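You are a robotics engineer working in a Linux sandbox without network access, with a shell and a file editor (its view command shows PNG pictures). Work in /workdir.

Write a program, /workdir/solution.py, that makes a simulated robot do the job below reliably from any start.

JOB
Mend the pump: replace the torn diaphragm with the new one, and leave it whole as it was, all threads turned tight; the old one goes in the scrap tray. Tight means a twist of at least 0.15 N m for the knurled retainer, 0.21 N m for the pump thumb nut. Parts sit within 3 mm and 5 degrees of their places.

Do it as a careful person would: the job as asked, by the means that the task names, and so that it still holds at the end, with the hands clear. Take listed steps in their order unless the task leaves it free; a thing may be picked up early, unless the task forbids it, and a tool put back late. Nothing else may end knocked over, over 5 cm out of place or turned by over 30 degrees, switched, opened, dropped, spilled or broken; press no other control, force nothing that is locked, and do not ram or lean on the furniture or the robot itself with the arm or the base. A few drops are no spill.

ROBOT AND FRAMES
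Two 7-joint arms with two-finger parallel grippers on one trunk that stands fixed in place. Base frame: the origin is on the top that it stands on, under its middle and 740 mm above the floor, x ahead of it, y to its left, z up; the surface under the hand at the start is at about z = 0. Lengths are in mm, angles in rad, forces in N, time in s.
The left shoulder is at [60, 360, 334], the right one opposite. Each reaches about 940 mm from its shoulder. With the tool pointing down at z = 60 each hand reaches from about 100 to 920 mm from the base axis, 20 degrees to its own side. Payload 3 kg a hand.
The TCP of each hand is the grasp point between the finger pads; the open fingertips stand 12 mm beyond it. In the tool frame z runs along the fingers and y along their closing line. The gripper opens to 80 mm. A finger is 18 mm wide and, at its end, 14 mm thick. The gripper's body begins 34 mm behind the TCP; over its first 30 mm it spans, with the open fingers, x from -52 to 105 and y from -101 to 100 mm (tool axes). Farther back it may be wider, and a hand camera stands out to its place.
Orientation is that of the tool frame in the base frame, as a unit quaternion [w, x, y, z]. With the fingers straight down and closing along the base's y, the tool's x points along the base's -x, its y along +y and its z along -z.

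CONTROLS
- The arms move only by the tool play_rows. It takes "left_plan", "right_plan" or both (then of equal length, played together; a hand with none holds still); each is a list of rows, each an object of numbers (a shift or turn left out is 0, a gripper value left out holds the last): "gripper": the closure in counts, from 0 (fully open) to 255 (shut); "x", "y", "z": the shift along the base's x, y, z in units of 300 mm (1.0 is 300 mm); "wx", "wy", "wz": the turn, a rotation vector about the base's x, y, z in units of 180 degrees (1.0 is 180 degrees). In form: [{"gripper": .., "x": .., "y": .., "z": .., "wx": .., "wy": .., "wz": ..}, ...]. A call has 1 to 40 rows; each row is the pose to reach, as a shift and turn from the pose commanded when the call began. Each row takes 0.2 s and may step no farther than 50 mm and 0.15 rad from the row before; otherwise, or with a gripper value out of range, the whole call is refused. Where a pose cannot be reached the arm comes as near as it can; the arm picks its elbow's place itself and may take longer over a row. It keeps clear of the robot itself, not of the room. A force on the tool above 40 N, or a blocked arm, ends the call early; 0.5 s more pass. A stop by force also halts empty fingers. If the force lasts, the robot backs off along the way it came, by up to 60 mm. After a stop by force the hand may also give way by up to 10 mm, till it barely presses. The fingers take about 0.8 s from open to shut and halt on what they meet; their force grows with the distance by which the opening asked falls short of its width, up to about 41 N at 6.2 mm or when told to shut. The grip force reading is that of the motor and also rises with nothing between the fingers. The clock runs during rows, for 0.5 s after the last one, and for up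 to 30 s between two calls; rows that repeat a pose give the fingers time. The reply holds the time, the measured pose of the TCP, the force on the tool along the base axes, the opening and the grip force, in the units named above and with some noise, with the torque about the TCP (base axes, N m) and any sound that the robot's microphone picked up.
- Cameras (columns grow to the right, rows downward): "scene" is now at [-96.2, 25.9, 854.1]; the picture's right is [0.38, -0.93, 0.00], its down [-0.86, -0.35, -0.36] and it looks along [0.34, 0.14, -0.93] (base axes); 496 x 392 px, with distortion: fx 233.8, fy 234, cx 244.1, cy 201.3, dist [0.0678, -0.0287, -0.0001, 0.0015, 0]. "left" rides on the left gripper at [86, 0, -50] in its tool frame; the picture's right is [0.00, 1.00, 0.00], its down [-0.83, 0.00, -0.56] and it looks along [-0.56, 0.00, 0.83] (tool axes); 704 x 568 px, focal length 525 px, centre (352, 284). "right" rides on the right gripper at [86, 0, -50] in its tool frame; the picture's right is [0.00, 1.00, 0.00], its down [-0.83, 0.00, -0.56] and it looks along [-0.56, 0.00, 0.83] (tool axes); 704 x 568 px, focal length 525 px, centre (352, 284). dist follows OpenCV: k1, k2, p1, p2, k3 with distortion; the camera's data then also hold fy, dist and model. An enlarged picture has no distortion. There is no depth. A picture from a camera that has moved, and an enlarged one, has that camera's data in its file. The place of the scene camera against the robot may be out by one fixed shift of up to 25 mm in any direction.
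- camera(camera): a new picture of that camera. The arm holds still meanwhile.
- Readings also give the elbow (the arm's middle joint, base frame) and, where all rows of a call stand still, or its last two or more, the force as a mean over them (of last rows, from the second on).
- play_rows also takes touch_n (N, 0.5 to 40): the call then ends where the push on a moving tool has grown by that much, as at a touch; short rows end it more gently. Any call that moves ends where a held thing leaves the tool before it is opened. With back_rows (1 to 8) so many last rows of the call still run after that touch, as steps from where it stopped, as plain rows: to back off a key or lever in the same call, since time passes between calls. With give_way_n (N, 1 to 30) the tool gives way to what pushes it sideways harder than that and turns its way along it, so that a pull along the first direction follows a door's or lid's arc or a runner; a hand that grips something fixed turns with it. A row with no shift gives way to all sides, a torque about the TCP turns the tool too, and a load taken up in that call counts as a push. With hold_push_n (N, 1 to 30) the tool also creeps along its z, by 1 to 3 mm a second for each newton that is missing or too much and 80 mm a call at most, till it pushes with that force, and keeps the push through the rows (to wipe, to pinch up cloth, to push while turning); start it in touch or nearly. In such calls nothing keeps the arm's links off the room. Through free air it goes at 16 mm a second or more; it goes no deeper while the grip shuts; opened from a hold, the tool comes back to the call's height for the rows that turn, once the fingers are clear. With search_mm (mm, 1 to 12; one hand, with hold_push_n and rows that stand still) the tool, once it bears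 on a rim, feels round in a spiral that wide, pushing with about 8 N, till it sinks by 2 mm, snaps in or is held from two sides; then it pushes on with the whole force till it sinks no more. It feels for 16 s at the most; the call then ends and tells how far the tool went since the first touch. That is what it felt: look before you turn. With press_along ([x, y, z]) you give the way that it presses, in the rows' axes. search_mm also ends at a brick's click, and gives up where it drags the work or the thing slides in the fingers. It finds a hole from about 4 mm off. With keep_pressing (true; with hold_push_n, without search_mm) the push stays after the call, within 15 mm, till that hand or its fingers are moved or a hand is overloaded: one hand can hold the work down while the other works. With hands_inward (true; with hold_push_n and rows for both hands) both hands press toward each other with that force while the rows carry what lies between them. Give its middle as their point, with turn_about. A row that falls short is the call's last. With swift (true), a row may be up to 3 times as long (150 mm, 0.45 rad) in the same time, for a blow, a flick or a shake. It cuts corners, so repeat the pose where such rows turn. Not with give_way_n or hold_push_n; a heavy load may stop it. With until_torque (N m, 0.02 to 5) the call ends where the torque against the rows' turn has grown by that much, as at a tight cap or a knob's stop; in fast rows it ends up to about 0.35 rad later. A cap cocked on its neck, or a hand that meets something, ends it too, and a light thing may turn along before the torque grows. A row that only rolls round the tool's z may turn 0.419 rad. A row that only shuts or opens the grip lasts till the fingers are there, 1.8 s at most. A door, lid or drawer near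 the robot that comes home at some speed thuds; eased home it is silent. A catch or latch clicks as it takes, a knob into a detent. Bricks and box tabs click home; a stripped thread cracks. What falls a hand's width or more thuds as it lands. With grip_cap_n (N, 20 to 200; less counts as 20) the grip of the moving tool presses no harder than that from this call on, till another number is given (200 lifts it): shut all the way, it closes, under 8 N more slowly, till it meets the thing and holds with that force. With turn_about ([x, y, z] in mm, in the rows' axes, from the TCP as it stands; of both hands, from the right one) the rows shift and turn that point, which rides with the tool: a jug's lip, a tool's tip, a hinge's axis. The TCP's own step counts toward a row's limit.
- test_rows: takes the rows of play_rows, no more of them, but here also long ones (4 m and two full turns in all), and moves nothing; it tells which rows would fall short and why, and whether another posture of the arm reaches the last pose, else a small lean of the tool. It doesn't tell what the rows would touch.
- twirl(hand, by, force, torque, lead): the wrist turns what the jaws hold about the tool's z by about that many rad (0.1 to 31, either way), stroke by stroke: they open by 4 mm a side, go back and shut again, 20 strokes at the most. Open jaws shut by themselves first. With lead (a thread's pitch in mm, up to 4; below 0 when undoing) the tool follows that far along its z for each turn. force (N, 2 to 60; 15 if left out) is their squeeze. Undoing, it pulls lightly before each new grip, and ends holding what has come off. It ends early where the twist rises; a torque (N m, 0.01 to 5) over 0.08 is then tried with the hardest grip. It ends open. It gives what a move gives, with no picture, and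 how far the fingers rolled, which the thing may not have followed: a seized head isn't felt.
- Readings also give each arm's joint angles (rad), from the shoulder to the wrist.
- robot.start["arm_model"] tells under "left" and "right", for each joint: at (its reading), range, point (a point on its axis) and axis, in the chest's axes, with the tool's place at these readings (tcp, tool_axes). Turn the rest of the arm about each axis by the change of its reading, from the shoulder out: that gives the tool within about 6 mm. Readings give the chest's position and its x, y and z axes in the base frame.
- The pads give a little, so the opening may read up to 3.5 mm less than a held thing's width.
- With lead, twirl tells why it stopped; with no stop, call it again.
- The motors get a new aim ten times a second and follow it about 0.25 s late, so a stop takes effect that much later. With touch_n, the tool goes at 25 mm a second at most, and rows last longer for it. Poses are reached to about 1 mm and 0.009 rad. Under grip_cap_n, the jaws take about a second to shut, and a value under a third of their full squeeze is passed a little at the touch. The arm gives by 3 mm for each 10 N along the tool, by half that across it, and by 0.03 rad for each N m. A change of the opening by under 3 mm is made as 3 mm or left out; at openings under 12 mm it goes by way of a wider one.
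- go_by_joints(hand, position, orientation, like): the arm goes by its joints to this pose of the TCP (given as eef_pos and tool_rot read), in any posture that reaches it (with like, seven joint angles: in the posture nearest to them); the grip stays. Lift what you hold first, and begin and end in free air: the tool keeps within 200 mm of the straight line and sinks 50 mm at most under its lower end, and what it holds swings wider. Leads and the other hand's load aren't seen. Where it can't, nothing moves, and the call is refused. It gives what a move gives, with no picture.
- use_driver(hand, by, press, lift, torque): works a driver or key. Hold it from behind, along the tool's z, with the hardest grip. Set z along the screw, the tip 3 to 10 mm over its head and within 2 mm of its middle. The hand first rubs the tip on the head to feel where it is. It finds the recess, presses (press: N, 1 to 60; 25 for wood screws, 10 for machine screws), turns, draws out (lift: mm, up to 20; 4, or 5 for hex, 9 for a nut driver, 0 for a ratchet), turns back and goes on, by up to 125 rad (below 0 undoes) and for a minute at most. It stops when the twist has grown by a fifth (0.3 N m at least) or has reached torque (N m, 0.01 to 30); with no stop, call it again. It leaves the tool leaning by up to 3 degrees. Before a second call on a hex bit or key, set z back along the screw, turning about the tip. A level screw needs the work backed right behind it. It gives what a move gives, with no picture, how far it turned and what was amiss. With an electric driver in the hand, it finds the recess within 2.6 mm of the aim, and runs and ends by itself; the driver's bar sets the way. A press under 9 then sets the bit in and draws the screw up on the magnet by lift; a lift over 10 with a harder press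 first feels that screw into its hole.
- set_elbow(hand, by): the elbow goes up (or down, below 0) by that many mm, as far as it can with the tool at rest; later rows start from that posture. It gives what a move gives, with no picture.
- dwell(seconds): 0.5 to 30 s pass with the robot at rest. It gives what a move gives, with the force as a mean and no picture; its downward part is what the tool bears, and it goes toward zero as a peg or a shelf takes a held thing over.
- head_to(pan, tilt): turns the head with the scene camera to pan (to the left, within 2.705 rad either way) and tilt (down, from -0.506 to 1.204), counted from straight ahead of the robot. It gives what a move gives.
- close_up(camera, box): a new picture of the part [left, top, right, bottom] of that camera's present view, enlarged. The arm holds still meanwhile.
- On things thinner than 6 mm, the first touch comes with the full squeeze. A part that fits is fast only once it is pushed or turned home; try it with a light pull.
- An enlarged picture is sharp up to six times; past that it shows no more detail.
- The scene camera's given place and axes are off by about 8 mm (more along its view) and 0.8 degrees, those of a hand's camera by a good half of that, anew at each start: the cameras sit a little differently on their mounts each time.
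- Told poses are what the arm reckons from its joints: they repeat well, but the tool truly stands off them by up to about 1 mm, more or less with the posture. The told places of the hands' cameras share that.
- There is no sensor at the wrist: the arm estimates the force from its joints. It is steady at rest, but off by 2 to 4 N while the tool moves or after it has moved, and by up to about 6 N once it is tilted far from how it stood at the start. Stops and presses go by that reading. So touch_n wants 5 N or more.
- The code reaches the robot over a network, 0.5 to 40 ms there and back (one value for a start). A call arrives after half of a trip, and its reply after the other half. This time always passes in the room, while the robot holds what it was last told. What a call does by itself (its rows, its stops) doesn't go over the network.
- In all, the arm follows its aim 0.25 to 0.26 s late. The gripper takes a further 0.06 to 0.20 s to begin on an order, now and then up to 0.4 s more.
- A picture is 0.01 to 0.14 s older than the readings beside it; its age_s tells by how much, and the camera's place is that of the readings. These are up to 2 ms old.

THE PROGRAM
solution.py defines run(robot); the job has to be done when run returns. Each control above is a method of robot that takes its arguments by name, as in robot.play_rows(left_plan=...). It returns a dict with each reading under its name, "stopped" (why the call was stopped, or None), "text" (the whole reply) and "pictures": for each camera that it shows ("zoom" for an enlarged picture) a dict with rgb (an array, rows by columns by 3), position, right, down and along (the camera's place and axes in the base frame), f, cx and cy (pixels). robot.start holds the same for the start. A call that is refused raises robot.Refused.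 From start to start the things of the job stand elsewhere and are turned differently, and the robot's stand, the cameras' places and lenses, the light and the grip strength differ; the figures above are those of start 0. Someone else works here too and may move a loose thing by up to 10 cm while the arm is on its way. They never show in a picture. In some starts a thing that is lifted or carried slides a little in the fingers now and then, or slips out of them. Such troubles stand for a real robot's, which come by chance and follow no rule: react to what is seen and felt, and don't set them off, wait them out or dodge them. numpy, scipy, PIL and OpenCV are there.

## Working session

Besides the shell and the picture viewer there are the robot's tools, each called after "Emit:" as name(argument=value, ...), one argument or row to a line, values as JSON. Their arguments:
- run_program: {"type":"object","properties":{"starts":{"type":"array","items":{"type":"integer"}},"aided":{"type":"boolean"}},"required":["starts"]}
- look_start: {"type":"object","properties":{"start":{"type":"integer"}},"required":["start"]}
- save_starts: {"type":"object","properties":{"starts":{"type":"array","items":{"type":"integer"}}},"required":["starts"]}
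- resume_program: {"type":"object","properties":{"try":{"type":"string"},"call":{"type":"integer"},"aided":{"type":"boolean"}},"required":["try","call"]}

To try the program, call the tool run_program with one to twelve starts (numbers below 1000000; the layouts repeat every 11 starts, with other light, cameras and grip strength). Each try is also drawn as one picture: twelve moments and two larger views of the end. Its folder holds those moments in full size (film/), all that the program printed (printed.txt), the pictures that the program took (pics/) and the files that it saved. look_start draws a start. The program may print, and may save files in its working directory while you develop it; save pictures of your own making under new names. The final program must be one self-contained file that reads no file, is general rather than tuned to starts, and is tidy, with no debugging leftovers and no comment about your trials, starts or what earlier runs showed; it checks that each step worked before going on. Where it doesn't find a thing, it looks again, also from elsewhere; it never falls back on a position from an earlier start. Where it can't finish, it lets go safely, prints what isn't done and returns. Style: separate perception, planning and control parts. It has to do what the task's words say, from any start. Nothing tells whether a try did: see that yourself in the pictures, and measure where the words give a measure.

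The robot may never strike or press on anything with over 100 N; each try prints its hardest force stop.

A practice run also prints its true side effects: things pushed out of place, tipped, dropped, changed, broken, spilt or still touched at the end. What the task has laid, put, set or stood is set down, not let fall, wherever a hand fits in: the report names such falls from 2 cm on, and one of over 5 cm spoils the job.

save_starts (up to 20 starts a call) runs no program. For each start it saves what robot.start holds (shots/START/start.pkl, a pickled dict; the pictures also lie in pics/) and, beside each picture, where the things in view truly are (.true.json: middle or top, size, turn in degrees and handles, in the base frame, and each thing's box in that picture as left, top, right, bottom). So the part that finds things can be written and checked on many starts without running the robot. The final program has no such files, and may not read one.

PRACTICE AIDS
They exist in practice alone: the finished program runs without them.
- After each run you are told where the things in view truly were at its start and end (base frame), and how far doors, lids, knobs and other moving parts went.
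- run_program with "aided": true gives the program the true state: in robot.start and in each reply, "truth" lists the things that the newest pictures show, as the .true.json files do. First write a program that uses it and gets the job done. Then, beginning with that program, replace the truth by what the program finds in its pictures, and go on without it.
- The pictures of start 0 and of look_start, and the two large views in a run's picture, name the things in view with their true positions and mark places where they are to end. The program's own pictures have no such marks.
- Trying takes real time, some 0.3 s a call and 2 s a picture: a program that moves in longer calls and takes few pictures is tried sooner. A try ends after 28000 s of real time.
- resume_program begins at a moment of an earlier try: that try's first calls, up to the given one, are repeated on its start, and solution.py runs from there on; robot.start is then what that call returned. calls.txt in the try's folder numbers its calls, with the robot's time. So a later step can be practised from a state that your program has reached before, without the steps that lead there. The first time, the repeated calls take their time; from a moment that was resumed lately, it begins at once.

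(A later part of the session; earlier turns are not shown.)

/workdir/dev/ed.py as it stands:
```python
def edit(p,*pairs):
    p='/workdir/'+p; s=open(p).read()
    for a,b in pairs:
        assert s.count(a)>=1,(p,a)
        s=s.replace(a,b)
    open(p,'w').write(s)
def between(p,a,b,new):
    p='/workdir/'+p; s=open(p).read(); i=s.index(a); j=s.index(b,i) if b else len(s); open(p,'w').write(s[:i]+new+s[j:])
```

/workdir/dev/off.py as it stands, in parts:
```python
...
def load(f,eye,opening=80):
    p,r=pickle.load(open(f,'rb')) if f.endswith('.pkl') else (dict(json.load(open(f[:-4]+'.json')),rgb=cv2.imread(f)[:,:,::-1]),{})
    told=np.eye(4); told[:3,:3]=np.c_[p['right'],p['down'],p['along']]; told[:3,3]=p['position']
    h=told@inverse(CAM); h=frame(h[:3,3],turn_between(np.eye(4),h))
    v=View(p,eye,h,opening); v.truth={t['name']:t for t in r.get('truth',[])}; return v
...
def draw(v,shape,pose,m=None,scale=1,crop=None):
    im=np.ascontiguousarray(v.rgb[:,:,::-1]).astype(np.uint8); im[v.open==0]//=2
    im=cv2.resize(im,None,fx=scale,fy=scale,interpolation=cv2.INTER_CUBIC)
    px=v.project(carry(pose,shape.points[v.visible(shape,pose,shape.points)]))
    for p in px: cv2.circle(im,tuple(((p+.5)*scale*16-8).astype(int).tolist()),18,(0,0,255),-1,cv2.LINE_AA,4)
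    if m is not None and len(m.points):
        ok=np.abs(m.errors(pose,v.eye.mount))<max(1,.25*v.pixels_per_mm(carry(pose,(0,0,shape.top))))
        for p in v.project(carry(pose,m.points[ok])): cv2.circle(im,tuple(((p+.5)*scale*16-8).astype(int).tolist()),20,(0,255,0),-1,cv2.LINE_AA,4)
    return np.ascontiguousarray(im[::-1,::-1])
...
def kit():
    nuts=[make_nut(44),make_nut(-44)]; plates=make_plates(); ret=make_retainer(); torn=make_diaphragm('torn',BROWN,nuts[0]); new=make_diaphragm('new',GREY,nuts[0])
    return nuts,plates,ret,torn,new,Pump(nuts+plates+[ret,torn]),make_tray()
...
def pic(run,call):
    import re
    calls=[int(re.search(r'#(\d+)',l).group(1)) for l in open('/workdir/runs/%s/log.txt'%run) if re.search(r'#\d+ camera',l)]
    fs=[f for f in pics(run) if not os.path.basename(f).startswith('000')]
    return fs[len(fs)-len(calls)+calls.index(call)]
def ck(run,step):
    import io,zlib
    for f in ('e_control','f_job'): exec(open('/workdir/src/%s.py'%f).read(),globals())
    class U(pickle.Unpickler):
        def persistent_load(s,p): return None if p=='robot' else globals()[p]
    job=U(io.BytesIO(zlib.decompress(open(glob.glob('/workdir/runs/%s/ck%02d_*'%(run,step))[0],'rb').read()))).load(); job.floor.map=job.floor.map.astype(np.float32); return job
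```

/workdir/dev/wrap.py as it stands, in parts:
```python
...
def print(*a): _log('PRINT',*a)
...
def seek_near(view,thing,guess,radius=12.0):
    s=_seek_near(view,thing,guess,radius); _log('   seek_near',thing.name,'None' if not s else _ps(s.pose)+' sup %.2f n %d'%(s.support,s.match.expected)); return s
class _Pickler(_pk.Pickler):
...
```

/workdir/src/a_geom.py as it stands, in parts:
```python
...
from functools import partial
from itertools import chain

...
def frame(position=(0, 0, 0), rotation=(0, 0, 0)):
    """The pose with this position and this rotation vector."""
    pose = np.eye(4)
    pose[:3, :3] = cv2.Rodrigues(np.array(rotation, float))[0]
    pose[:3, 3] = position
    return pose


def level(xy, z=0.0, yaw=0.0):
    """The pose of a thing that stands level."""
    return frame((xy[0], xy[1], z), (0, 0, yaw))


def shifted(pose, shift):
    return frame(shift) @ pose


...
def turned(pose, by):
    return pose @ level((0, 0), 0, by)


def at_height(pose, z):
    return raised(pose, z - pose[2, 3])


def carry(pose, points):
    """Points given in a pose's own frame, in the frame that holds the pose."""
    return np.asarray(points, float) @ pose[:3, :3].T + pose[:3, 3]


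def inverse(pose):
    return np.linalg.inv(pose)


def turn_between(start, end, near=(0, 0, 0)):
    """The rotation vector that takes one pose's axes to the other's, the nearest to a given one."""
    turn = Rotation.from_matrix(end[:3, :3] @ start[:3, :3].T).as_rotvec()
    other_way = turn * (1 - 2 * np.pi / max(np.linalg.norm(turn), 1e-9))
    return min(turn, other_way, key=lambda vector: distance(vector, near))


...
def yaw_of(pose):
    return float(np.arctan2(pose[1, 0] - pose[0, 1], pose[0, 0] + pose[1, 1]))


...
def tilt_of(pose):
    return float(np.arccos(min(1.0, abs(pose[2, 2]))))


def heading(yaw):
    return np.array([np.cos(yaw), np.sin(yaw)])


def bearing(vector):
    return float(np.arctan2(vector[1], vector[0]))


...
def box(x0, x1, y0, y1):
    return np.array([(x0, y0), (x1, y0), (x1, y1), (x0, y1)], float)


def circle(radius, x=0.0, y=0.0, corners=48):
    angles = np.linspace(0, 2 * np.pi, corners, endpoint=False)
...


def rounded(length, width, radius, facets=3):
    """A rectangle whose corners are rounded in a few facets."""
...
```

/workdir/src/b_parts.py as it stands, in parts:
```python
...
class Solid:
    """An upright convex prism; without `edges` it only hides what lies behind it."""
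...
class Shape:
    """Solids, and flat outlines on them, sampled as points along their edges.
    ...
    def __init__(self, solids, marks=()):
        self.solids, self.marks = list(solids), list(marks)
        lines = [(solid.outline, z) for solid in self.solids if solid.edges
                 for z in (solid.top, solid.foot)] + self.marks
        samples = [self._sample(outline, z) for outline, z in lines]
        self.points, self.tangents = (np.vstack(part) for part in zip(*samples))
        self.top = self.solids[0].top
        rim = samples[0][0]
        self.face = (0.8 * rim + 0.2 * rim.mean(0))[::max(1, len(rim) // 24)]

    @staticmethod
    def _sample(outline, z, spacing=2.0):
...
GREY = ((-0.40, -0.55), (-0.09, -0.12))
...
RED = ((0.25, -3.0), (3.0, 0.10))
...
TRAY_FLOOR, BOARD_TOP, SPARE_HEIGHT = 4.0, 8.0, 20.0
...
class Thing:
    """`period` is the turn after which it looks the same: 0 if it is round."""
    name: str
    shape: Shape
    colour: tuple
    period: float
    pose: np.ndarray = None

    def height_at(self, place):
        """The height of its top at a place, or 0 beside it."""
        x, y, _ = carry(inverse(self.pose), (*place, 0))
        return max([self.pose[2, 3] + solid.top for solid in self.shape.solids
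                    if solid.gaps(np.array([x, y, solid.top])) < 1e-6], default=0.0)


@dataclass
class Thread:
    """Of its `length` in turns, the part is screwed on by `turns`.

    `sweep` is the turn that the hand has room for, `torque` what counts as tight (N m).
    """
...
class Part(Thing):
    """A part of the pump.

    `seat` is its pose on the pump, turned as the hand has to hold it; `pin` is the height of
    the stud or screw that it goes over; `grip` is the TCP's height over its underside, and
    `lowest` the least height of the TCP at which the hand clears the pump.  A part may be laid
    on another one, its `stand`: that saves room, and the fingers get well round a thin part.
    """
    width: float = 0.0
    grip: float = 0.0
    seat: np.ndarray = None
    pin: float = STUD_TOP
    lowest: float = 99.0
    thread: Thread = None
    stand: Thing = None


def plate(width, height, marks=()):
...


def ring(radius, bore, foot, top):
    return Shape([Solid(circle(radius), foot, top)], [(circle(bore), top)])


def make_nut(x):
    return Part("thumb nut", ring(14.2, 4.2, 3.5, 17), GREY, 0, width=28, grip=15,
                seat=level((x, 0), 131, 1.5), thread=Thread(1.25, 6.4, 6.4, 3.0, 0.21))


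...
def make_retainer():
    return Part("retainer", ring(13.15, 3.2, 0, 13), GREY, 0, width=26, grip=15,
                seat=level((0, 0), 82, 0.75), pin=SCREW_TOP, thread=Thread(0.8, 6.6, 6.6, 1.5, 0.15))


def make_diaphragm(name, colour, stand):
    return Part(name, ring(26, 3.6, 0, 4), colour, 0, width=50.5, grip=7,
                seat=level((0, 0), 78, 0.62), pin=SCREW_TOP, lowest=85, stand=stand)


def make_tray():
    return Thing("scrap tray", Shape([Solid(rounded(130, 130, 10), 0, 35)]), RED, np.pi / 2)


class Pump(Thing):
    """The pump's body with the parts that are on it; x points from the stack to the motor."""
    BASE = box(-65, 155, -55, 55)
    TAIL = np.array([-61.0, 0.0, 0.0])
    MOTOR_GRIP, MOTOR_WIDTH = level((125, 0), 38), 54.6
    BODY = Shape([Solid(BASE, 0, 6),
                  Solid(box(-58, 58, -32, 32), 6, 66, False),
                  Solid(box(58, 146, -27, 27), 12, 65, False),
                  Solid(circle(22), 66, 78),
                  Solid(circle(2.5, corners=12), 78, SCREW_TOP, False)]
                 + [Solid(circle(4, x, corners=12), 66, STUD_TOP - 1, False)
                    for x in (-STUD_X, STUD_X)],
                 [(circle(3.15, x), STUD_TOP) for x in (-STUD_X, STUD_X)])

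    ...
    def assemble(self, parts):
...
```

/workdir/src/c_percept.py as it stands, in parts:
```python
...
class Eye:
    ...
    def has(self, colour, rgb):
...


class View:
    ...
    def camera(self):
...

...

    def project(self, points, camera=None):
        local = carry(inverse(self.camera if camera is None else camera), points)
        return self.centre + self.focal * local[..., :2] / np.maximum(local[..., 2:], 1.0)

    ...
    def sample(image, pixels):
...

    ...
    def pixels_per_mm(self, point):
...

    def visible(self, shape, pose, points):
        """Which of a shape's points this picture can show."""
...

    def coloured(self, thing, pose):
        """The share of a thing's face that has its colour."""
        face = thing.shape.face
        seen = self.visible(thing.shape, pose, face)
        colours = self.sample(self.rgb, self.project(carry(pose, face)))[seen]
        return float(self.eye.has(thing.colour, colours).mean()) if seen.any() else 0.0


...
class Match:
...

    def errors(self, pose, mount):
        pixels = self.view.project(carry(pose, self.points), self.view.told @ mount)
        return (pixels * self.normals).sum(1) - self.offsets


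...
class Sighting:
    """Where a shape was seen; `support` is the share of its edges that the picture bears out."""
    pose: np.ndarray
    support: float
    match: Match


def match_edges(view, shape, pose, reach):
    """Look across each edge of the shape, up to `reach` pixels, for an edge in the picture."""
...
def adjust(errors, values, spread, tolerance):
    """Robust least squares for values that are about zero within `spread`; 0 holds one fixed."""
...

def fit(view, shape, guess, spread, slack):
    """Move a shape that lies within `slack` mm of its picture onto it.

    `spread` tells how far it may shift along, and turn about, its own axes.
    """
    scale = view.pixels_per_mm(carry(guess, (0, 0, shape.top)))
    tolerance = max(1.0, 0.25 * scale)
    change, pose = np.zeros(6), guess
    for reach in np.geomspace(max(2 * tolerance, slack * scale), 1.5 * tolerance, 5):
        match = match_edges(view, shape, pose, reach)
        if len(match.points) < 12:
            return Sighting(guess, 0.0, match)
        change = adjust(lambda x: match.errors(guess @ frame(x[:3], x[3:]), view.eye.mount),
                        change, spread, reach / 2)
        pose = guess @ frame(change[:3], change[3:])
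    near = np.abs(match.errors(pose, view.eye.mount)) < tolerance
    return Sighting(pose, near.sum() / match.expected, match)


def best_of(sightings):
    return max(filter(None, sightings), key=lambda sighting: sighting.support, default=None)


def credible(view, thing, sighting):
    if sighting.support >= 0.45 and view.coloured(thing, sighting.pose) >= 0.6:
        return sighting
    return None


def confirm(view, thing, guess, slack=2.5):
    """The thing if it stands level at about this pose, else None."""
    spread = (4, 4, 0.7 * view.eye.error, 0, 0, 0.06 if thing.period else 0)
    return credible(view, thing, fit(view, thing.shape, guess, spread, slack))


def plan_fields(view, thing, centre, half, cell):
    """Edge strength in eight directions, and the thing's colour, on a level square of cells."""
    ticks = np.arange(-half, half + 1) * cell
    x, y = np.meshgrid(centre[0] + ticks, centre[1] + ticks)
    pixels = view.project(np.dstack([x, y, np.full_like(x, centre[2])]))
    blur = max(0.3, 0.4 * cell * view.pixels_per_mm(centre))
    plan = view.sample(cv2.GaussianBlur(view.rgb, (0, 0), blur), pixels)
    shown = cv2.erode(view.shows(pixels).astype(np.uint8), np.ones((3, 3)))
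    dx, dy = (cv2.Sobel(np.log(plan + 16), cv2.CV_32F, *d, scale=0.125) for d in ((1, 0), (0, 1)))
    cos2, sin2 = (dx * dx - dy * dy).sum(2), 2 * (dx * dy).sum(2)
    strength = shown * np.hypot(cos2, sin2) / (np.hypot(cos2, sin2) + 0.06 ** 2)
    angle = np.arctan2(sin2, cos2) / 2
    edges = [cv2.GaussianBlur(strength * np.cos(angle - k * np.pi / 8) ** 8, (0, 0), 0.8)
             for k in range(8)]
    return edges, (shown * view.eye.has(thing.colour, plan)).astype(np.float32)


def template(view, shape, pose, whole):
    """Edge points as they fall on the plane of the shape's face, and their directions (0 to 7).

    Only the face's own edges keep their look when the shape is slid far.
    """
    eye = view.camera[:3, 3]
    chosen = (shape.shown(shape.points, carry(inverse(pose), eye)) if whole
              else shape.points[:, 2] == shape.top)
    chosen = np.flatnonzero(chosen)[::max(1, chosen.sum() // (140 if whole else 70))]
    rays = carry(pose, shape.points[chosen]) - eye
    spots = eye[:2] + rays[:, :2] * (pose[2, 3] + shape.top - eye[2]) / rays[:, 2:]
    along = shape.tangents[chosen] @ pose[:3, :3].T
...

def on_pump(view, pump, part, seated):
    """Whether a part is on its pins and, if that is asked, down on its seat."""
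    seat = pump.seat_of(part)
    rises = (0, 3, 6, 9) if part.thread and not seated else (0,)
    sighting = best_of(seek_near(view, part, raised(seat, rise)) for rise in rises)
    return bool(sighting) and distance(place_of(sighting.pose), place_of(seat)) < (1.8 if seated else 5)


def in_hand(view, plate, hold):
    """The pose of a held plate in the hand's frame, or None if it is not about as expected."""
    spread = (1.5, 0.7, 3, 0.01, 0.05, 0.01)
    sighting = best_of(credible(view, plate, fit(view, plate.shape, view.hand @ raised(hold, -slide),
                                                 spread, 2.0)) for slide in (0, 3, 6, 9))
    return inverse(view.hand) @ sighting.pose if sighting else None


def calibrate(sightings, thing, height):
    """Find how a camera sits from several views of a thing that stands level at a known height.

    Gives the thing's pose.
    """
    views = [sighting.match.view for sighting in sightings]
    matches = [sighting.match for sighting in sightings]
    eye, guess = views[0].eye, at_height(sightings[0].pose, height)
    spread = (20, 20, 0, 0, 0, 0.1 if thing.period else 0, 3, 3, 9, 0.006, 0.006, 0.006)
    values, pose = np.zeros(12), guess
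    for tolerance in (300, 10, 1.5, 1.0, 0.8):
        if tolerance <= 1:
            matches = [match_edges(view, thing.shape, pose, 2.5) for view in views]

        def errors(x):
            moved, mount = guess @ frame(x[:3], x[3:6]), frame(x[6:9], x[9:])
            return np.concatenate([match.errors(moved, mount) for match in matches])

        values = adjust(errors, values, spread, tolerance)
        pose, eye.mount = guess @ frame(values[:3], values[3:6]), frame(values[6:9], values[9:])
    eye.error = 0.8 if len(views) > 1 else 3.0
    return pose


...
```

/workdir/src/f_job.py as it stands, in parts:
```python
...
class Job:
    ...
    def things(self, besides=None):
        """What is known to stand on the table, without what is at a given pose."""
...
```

View /tmp/a.png

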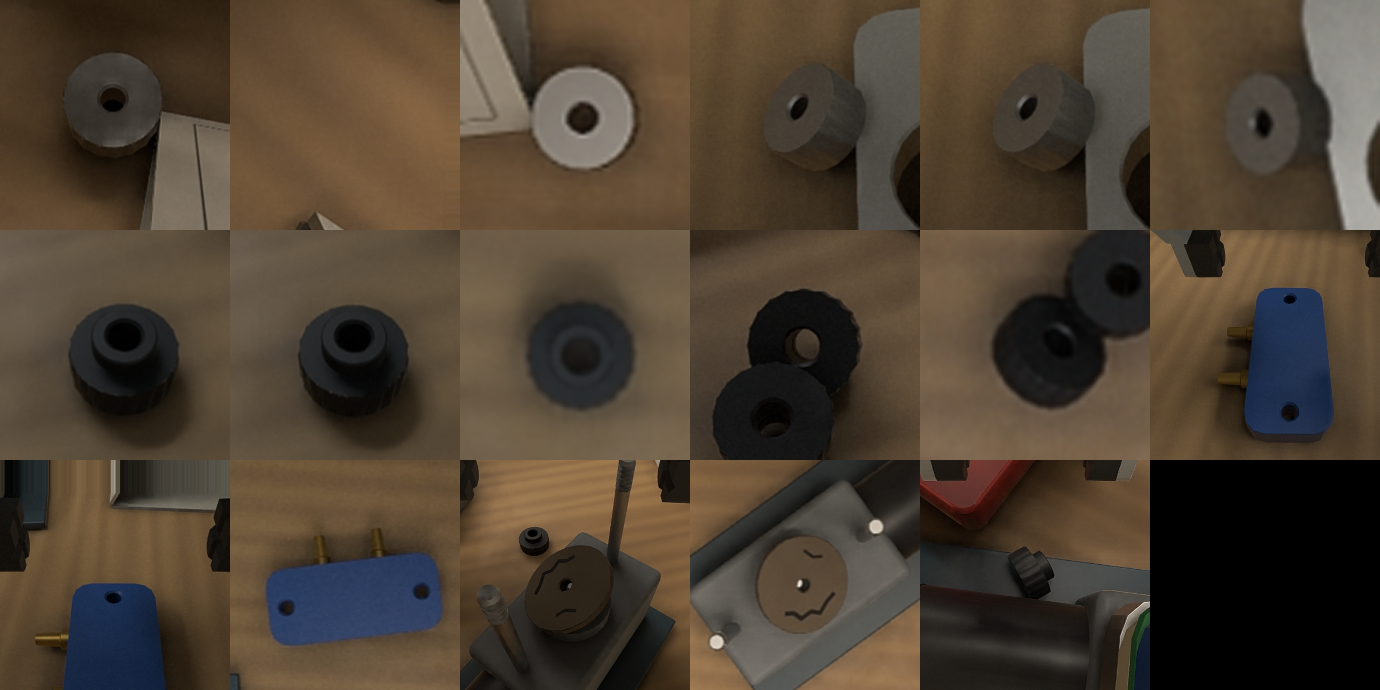

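```bash
cd /workdir; cp -r src /tmp/src_027; cat > /tmp/e3.py <<'E'
exec(open('/workdir/dev/ed.py').read())
edit('src/a_geom.py',
('np.arccos(min(1.0, abs(pose[2, 2])))','np.arccos(np.clip(pose[2, 2], -1, 1))'),
('''def at_height(''','''def leaning(pose, by):
    return pose @ frame(rotation=(0, by, 0))


def at_height('''),
('from itertools import chain','from itertools import chain, islice, product'),
('''def heading(yaw):''','''def angle_between(start, end):
    return float(np.linalg.norm(turn_between(start, end)))


def heading(yaw):'''))
edit('src/b_parts.py',
('''        self.face = (0.8 * rim + 0.2 * rim.mean(0))[::max(1, len(rim) // 24)]
''','''        self.face = (0.8 * rim + 0.2 * rim.mean(0))[::max(1, len(rim) // 24)]
        self.core = self.face - (0, 0, (self.top - self.solids[0].foot) / 2)
'''),
('''    """`period` is the turn after which it looks the same: 0 if it is round."""''',
'''    """`period` is the turn after which it looks the same: 0 if it is round.

    A hollow thing has `walls`, which a hand has to keep clear of instead of its shape.
    """'''),
('''    pose: np.ndarray = None

    def height_at(self, place):
        """The height of its top at a place, or 0 beside it."""
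        x, y, _ = carry(inverse(self.pose), (*place, 0))
        return max([self.pose[2, 3] + solid.top for solid in self.shape.solids
                    if solid.gaps(np.array([x, y, solid.top])) < 1e-6], default=0.0)
''','''    pose: np.ndarray = None
    walls: Shape = None

    def gaps(self, points):
        return (self.walls or self.shape).gaps(carry(inverse(self.pose), points))

    def holds(self, point):
        return self.shape.gaps(carry(inverse(self.pose), point)) < 0

    def shows(self, point, eye):
        """Whether a point can be seen past this thing."""
        point, eye = carry(inverse(self.pose), [point, eye])
        return (self.walls or self.shape).shown(point[None], eye)[0]
'''),
('''    lowest: float = 99.0
''','''    lowest: float = 99.0
    reversible: bool = True
'''),
('''    return Part("thumb nut", ring(14.2, 4.2, 3.5, 17), GREY, 0, width=28, grip=15,
''','''    shape = Shape([Solid(circle(14.2), 6, 17), Solid(circle(8), 0, 6)], [(circle(4.2), z) for z in (0, 17)])
    return Part("thumb nut", shape, GREY, 0, width=28, grip=15, reversible=False,
'''),
('''def ring(radius, bore, foot, top):
    return Shape([Solid(circle(radius), foot, top)], [(circle(bore), top)])
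''','''def ring(radius, bore, height):
    return Shape([Solid(circle(radius), 0, height)], [(circle(bore), z) for z in (0, height)])
'''),
('ring(13.15, 3.2, 0, 13)','ring(13.15, 3.2, 13)'),('ring(26, 3.6, 0, 4)','ring(26, 3.6, 4)'),
('''    return Thing("scrap tray", Shape([Solid(rounded(130, 130, 10), 0, 35)]), RED, np.pi / 2)
''','''    sides = [box(-65, 65, a, b) for a, b in ((-65, -61), (61, 65))]
    sides += [box(a, b, -65, 65) for a, b in ((-65, -61), (61, 65))]
    walls = Shape([Solid(box(-65, 65, -65, 65), 0, TRAY_FLOOR)] + [Solid(side, 0, 35) for side in sides])
    return Thing("scrap tray", Shape([Solid(rounded(130, 130, 10), 0, 35)]), RED, np.pi / 2, walls=walls)
'''),
('''    BODY = Shape([Solid(BASE''','''    NOOKS = [(0, 0, 110), (100, 45, 18), (100, -45, 18), (95, 0, 75), (10, 50, 18), (10, -50, 18), (-75, 0, 12)]
    BODY = Shape([Solid(BASE'''))
edit('src/c_percept.py',
('''    """Where a shape was seen; `support` is the share of its edges that the picture bears out."""
    pose: np.ndarray
    support: float
    match: Match
''','''    """Where a shape was seen; `support` is the share of its edges that the pictures bear out."""
    pose: np.ndarray
    support: float
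    matches: list
'''),
('''    def errors(self, pose, mount):
        pixels = self.view.project(carry(pose, self.points), self.view.told @ mount)
        return (pixels * self.normals).sum(1) - self.offsets
''','''    def errors(self, pose):
        return (self.view.project(carry(pose, self.points)) * self.normals).sum(1) - self.offsets
'''),
('''    def project(self, points, camera=None):
        local = carry(inverse(self.camera if camera is None else camera), points)
''','''    def project(self, points):
        local = carry(inverse(self.camera), points)
'''),
('''    def coloured(self, thing, pose):
        """The share of a thing's face that has its colour."""
        face = thing.shape.face
        seen = self.visible(thing.shape, pose, face)
        colours = self.sample(self.rgb, self.project(carry(pose, face)))[seen]
        return float(self.eye.has(thing.colour, colours).mean()) if seen.any() else 0.0
''','''    def coloured(self, colour, points):
        """The share of some points that have a colour."""
        return self.eye.has(colour, self.sample(self.rgb, self.project(points))).mean() if len(points) else 0
'''),
('in_hand(view, plate, hold):','in_hand(view, plate, hold):'),
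('fit(view, plate.shape','fit([view], plate.shape'),
('''    views = [sighting.match.view for sighting in sightings]
    matches = [sighting.match for sighting in sightings]
''','''    matches = [match for sighting in sightings for match in sighting.matches]
    views = [match.view for match in matches]
'''),
('''            moved, mount = guess @ frame(x[:3], x[3:6]), frame(x[6:9], x[9:])
            return np.concatenate([match.errors(moved, mount) for match in matches])
''','''            eye.mount = frame(x[6:9], x[9:])
            return np.concatenate([match.errors(guess @ frame(x[:3], x[3:6])) for match in matches])
'''))
between('src/c_percept.py','def fit(view','def best_of','''def fit(views, shape, guess, spread, slack):
    """Move a shape that lies within `slack` mm of its pictures onto them.

    `spread` tells how far it may shift along, and turn about, its own axes.
    """
    scale = np.mean([view.pixels_per_mm(carry(guess, (0, 0, shape.top))) for view in views])
    tolerance = max(1.0, 0.25 * scale)

    def errors(x):
        return np.concatenate([match.errors(guess @ frame(x[:3], x[3:])) for match in matches])

    change, pose = np.zeros(6), guess
    for reach in np.geomspace(max(2 * tolerance, slack * scale), 1.5 * tolerance, 5):
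        matches = [match_edges(view, shape, pose, reach) for view in views]
        if len(errors(change)) < 12:
            return Sighting(guess, 0.0, matches)
        change = adjust(errors, change, spread, reach / 2)
        pose = guess @ frame(change[:3], change[3:])
    near = np.abs(errors(change)) < tolerance
    return Sighting(pose, near.sum() / sum(match.expected for match in matches), matches)


''')
between('src/c_percept.py','def credible(','def on_pump','''def credible(view, thing, sighting):
    face = thing.shape.face[view.visible(thing.shape, sighting.pose, thing.shape.face)]
    if sighting.support >= 0.45 and view.coloured(thing.colour, carry(sighting.pose, face)) >= 0.6:
        return sighting
    return None


def confirm(view, thing, guess, slack=2.5):
    """The thing if it stands level at about this pose, else None."""
    spread = (4, 4, 0.7 * view.eye.error, 0, 0, 0.06 if thing.period else 0)
    return credible(view, thing, fit([view], thing.shape, guess, spread, slack))


def plan_fields(view, thing, centre, half, cell):
    """Edge strength in eight directions, and the thing's colour, on a level square of cells."""
    ticks = np.arange(-half, half + 1) * cell
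    x, y = np.meshgrid(centre[0] + ticks, centre[1] + ticks)
    pixels = view.project(np.dstack([x, y, np.full_like(x, centre[2])]))
    blur = max(0.3, 0.4 * cell * view.pixels_per_mm(centre))
    plan = view.sample(cv2.GaussianBlur(view.rgb, (0, 0), blur), pixels)
    shown = cv2.erode(view.shows(pixels).astype(np.uint8), np.ones((3, 3)))
    dx, dy = (cv2.Sobel(np.log(plan + 16), cv2.CV_32F, *d, scale=0.125) for d in ((1, 0), (0, 1)))
    cos2, sin2 = (dx * dx - dy * dy).sum(2), 2 * (dx * dy).sum(2)
    strength = shown * np.hypot(cos2, sin2) / (np.hypot(cos2, sin2) + 0.06 ** 2)
    angle = np.arctan2(sin2, cos2) / 2
    edges = [cv2.GaussianBlur(strength * np.cos(angle - k * np.pi / 8) ** 8, (0, 0), 0.8)
             for k in range(8)]
    return np.array(edges + [shown * view.eye.has(thing.colour, plan)], np.float32)


def template(view, shape, pose, centre, whole):
    """Edge points, their directions (0 to 7) and inner points, as they fall on a level plane.

    Only the face, not the `whole` shape, keeps its look when it is slid far.
    """
    def flat(points):
        rays = carry(pose, points) - eye
        return (eye + rays * (centre[2] - eye[2]) / rays[:, 2:] - centre)[:, :2]

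    eye = view.camera[:3, 3]
    chosen = (shape.shown(shape.points, carry(inverse(pose), eye)) if whole
              else shape.points[:, 2] == shape.top)
    chosen = np.flatnonzero(chosen)[::max(1, chosen.sum() // (140 if whole else 70))]
    spots = flat(shape.points[chosen])
    along = flat(shape.points[chosen] + shape.tangents[chosen]) - spots
    directions = np.round(np.arctan2(along[:, 0], -along[:, 1]) * 8 / np.pi).astype(int) % 8
    return spots, directions, flat(shape.core if whole else shape.face)


def scan(views, thing, poses, centre, radius, rises=(0,), whole=True, allowed=None):
    """Slide a thing over the pictures from each of some poses that lie about a centre.

    Gives the best place for each pose as a sighting, the likeliest first.
    """
    cell = 2.0 if thing.period and not whole else 1.25
    templates = [[template(view, thing.shape, pose, centre, whole) for view in views] for pose in poses]
    span = int(radius / cell)
    margin = int(max(np.abs(spots).max() for each in templates for spots, _, _ in each) / cell) + 6
    fields = [np.stack([plan_fields(view, thing, centre + (0, 0, rise), span + margin, cell)
                        for rise in rises], 1) for view in views]
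    ticks = np.arange(-span, span + 1) * cell
    shifts = np.stack(np.meshgrid(rises, ticks, ticks, indexing="ij")[::-1], -1)
    weights = allowed(centre + shifts[0]) if allowed else 1.0

    def mean_over(field, layers, spots):
        corners = np.round(spots / cell).astype(int) + margin
        return sum(field[layer, :, j:j + len(ticks), i:i + len(ticks)]
                   for layer, (i, j) in zip(layers, corners)) / len(spots)

    found = []
    for pose, each in zip(poses, templates):
        score = weights * sum(mean_over(field, directions, spots) * (0.2 + mean_over(field, repeat(8), inner))
                              for field, (spots, directions, inner) in zip(fields, each))
        best = np.unravel_index(score.argmax(), score.shape)
        found.append(Sighting(shifted(pose, shifts[best]), score[best] / len(views), []))
    return sorted(found, key=lambda sighting: -sighting.support)


def seek_near(view, thing, guess, radius=12.0):
    """The thing if it stands level within `radius` of this pose and is turned alike."""
    poses = [turned(guess, turn) for turn in (np.linspace(-0.07, 0.07, 5) if thing.period else [0])]
    centre = carry(guess, (0, 0, thing.shape.top))
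    rises = (0, 4, -4) if view.eye.error > 2 else (0,)
    starts = [start.pose for rise in rises
              for start in scan([view], thing, poses, centre, radius, [rise])[:6 // len(rises)]]
    sighting = best_of(confirm(view, thing, start) for start in [guess] + starts)
    if sighting:
        ray = carry(sighting.pose, (0, 0, thing.shape.top)) - view.camera[:3, 3]
        sighting.pose = shifted(sighting.pose, ray * (guess[2, 3] - sighting.pose[2, 3]) / ray[2])
    return sighting


def hints(view, thing, guess, radius, allowed=None):
    """Level poses within `radius` of a guess at which the picture looks like the thing's face."""
    period = min(thing.period, np.pi)
    poses = [turned(guess, turn) for turn in (np.arange(-period / 2, period / 2, 0.07) if period else [0])]
    return scan([view], thing, poses, carry(guess, (0, 0, thing.shape.top)), radius, [0], False, allowed)


def seek(view, thing, guess, radius):
    """The thing if it stands level within `radius` of the guess."""
    flips = (0, np.pi) if thing.period > np.pi else (0,)
    return best_of(seek_near(view, thing, turned(hint.pose, flip))
                   for hint in hints(view, thing, guess, radius)[:2] for flip in flips)


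def attitudes(part):
    """The ways in which a part may be turned after a fall."""
    if part.period:
        tips = ((0, 0, 0), (0.5, 0, 0), (-0.5, 0, 0), (0, 0.3, 0), (0, -0.3, 0))
        yaws = yaw_of(part.pose) + np.arange(-part.period / 2, part.period / 2, 0.08)
        return [level((0, 0), 0, yaw) @ frame(rotation=tip) for yaw, tip in product(yaws, tips)]
    return [leaning(level((0, 0), 0, yaw), tilt)
            for tilt in np.pi / 10 * np.arange(6 if part.reversible else 11)
            for yaw in np.linspace(0, 2 * np.pi, 1 + int(19 * np.sin(tilt)), endpoint=False)]


def squared(part, pose):
    """A fitted pose without a needless tilt; a round part has its y axis level."""
    tilt = tilt_of(pose)
    if np.sin(tilt) < (0.05 if part.period else 0.1):
        yaw, tilt = yaw_of(pose if part.period else part.pose), np.pi * round(tilt / np.pi)
    elif part.period:
        return pose
    else:
        yaw = bearing(pose[:2, 2])
    return leaning(frame(pose[:3, 3], (0, 0, yaw)), tilt)


def seek_fallen(views, part, place, things):
    """A part if it lies near a place in any attitude, borne by the table or by known things."""
    def plausibility(sighting):
        edges, core = (carry(sighting.pose, points) for points in (shape.points, shape.core))
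        gap = min([edges[:, 2].min()] + [thing.gaps(edges).min() for thing in things])
        buried = max([(thing.gaps(core) < -1).mean() for thing in things])
        tint = np.mean([view.coloured(part.colour, core) for view in views])
        return sighting.support * (0.7 + 0.3 * tint) - 0.02 * min(abs(gap), 6) - buried

    shape, centre = part.shape, np.array([*place[:2], 4.0])
    column = centre + np.outer(np.arange(0, 170, 6), (0, 0, 1))
    rises = column[np.min([column[:, 2]] + [thing.gaps(column) for thing in things], 0) < 45, 2] - centre[2]
    poses = [frame(centre) @ attitude @ frame((0, 0, -shape.top / 2)) for attitude in attitudes(part)]
    spread = (3, 3, 3, 0.15, 0.15, 0.08 if part.period else 0)
    sightings = [fit(views, shape, start.pose, spread, 3.0)
                 for start in scan(views, part, poses, centre, 45, rises)[:24]]
    best = max(sightings, key=plausibility)
    return Sighting(squared(part, best.pose), plausibility(best), best.matches)


''')
edit('src/a_geom.py',('islice, product','islice, product, repeat'))
E
python3 /tmp/e3.py; sed -i 's/s.match.expected/sum(m.expected for m in s.matches)/' dev/off.py dev/wrap.py; sed -i 's/m.errors(pose,v.eye.mount)/m.errors(pose)/' dev/off.py
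cat > /tmp/t.py <<'E'
exec(open('/workdir/dev/off.py').read())
import re
def views(run,t0,t1,eye,op=80):
    L=open('/workdir/runs/%s/log.txt'%run).read().split('\n')
    return [load(pic(run,int(re.search(r'#(\d+)',l)[1])),eye,op) for l in L if re.search(r'#\d+ camera',l) and t0<float(l.split()[0])<t1]
nuts,plates,ret,torn,new,pump,tray=kit()
for run,t0,t1,part,T in [('026_start21',163,200,nuts[0],(283,-89,14)),('027_start29',162,200,nuts[0],(334,-80,9)),('027_start28',260,290,nuts[0],(294,-105,12)),('027_start24',160,200,nuts[0],(539,-276,15)),('027_start27',160,200,nuts[0],(226,27,22)),('027_start25',488,530,plates[3],(308,-122,17)),('027_start23',816,900,torn,(217,101,90)),('027_start32',740,790,ret,(372,-62,14))]:
    job=ck(run,1); vs=[v for v in views(run,t0,t1,job.right.eye,20) if v.shows(v.project(np.array([T],float)))[0]][:3]
    part.pose=level(T,0,-1.57); pump.pose=job.pump.pose; pump.assemble([] if part is torn else plates)
    t=time.time(); s=seek_fallen(vs,part,np.array(T)+(7,-9,0),[pump])
    print(run,part.name,len(vs),T,carry(s.pose,(0,0,part.shape.top/2)),'tilt %.0f'%np.degrees(tilt_of(s.pose)),'%.2f'%s.support,'%.1fs'%(time.time()-t))
E
python3 /tmp/t.py
```

```text
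Traceback (most recent call last):
  File "/tmp/t.py", line 8, in <module>
    job=ck(run,1); vs=[v for v in views(run,t0,t1,job.right.eye,20) if v.shows(v.project(np.array([T],float)))[0]][:3]
  File "<string>", line 40, in ck
  File "<string>", line 20, in <module>
  File "<string>", line 27, in Job
TypeError: ring() takes 3 positional arguments but 4 were given
```

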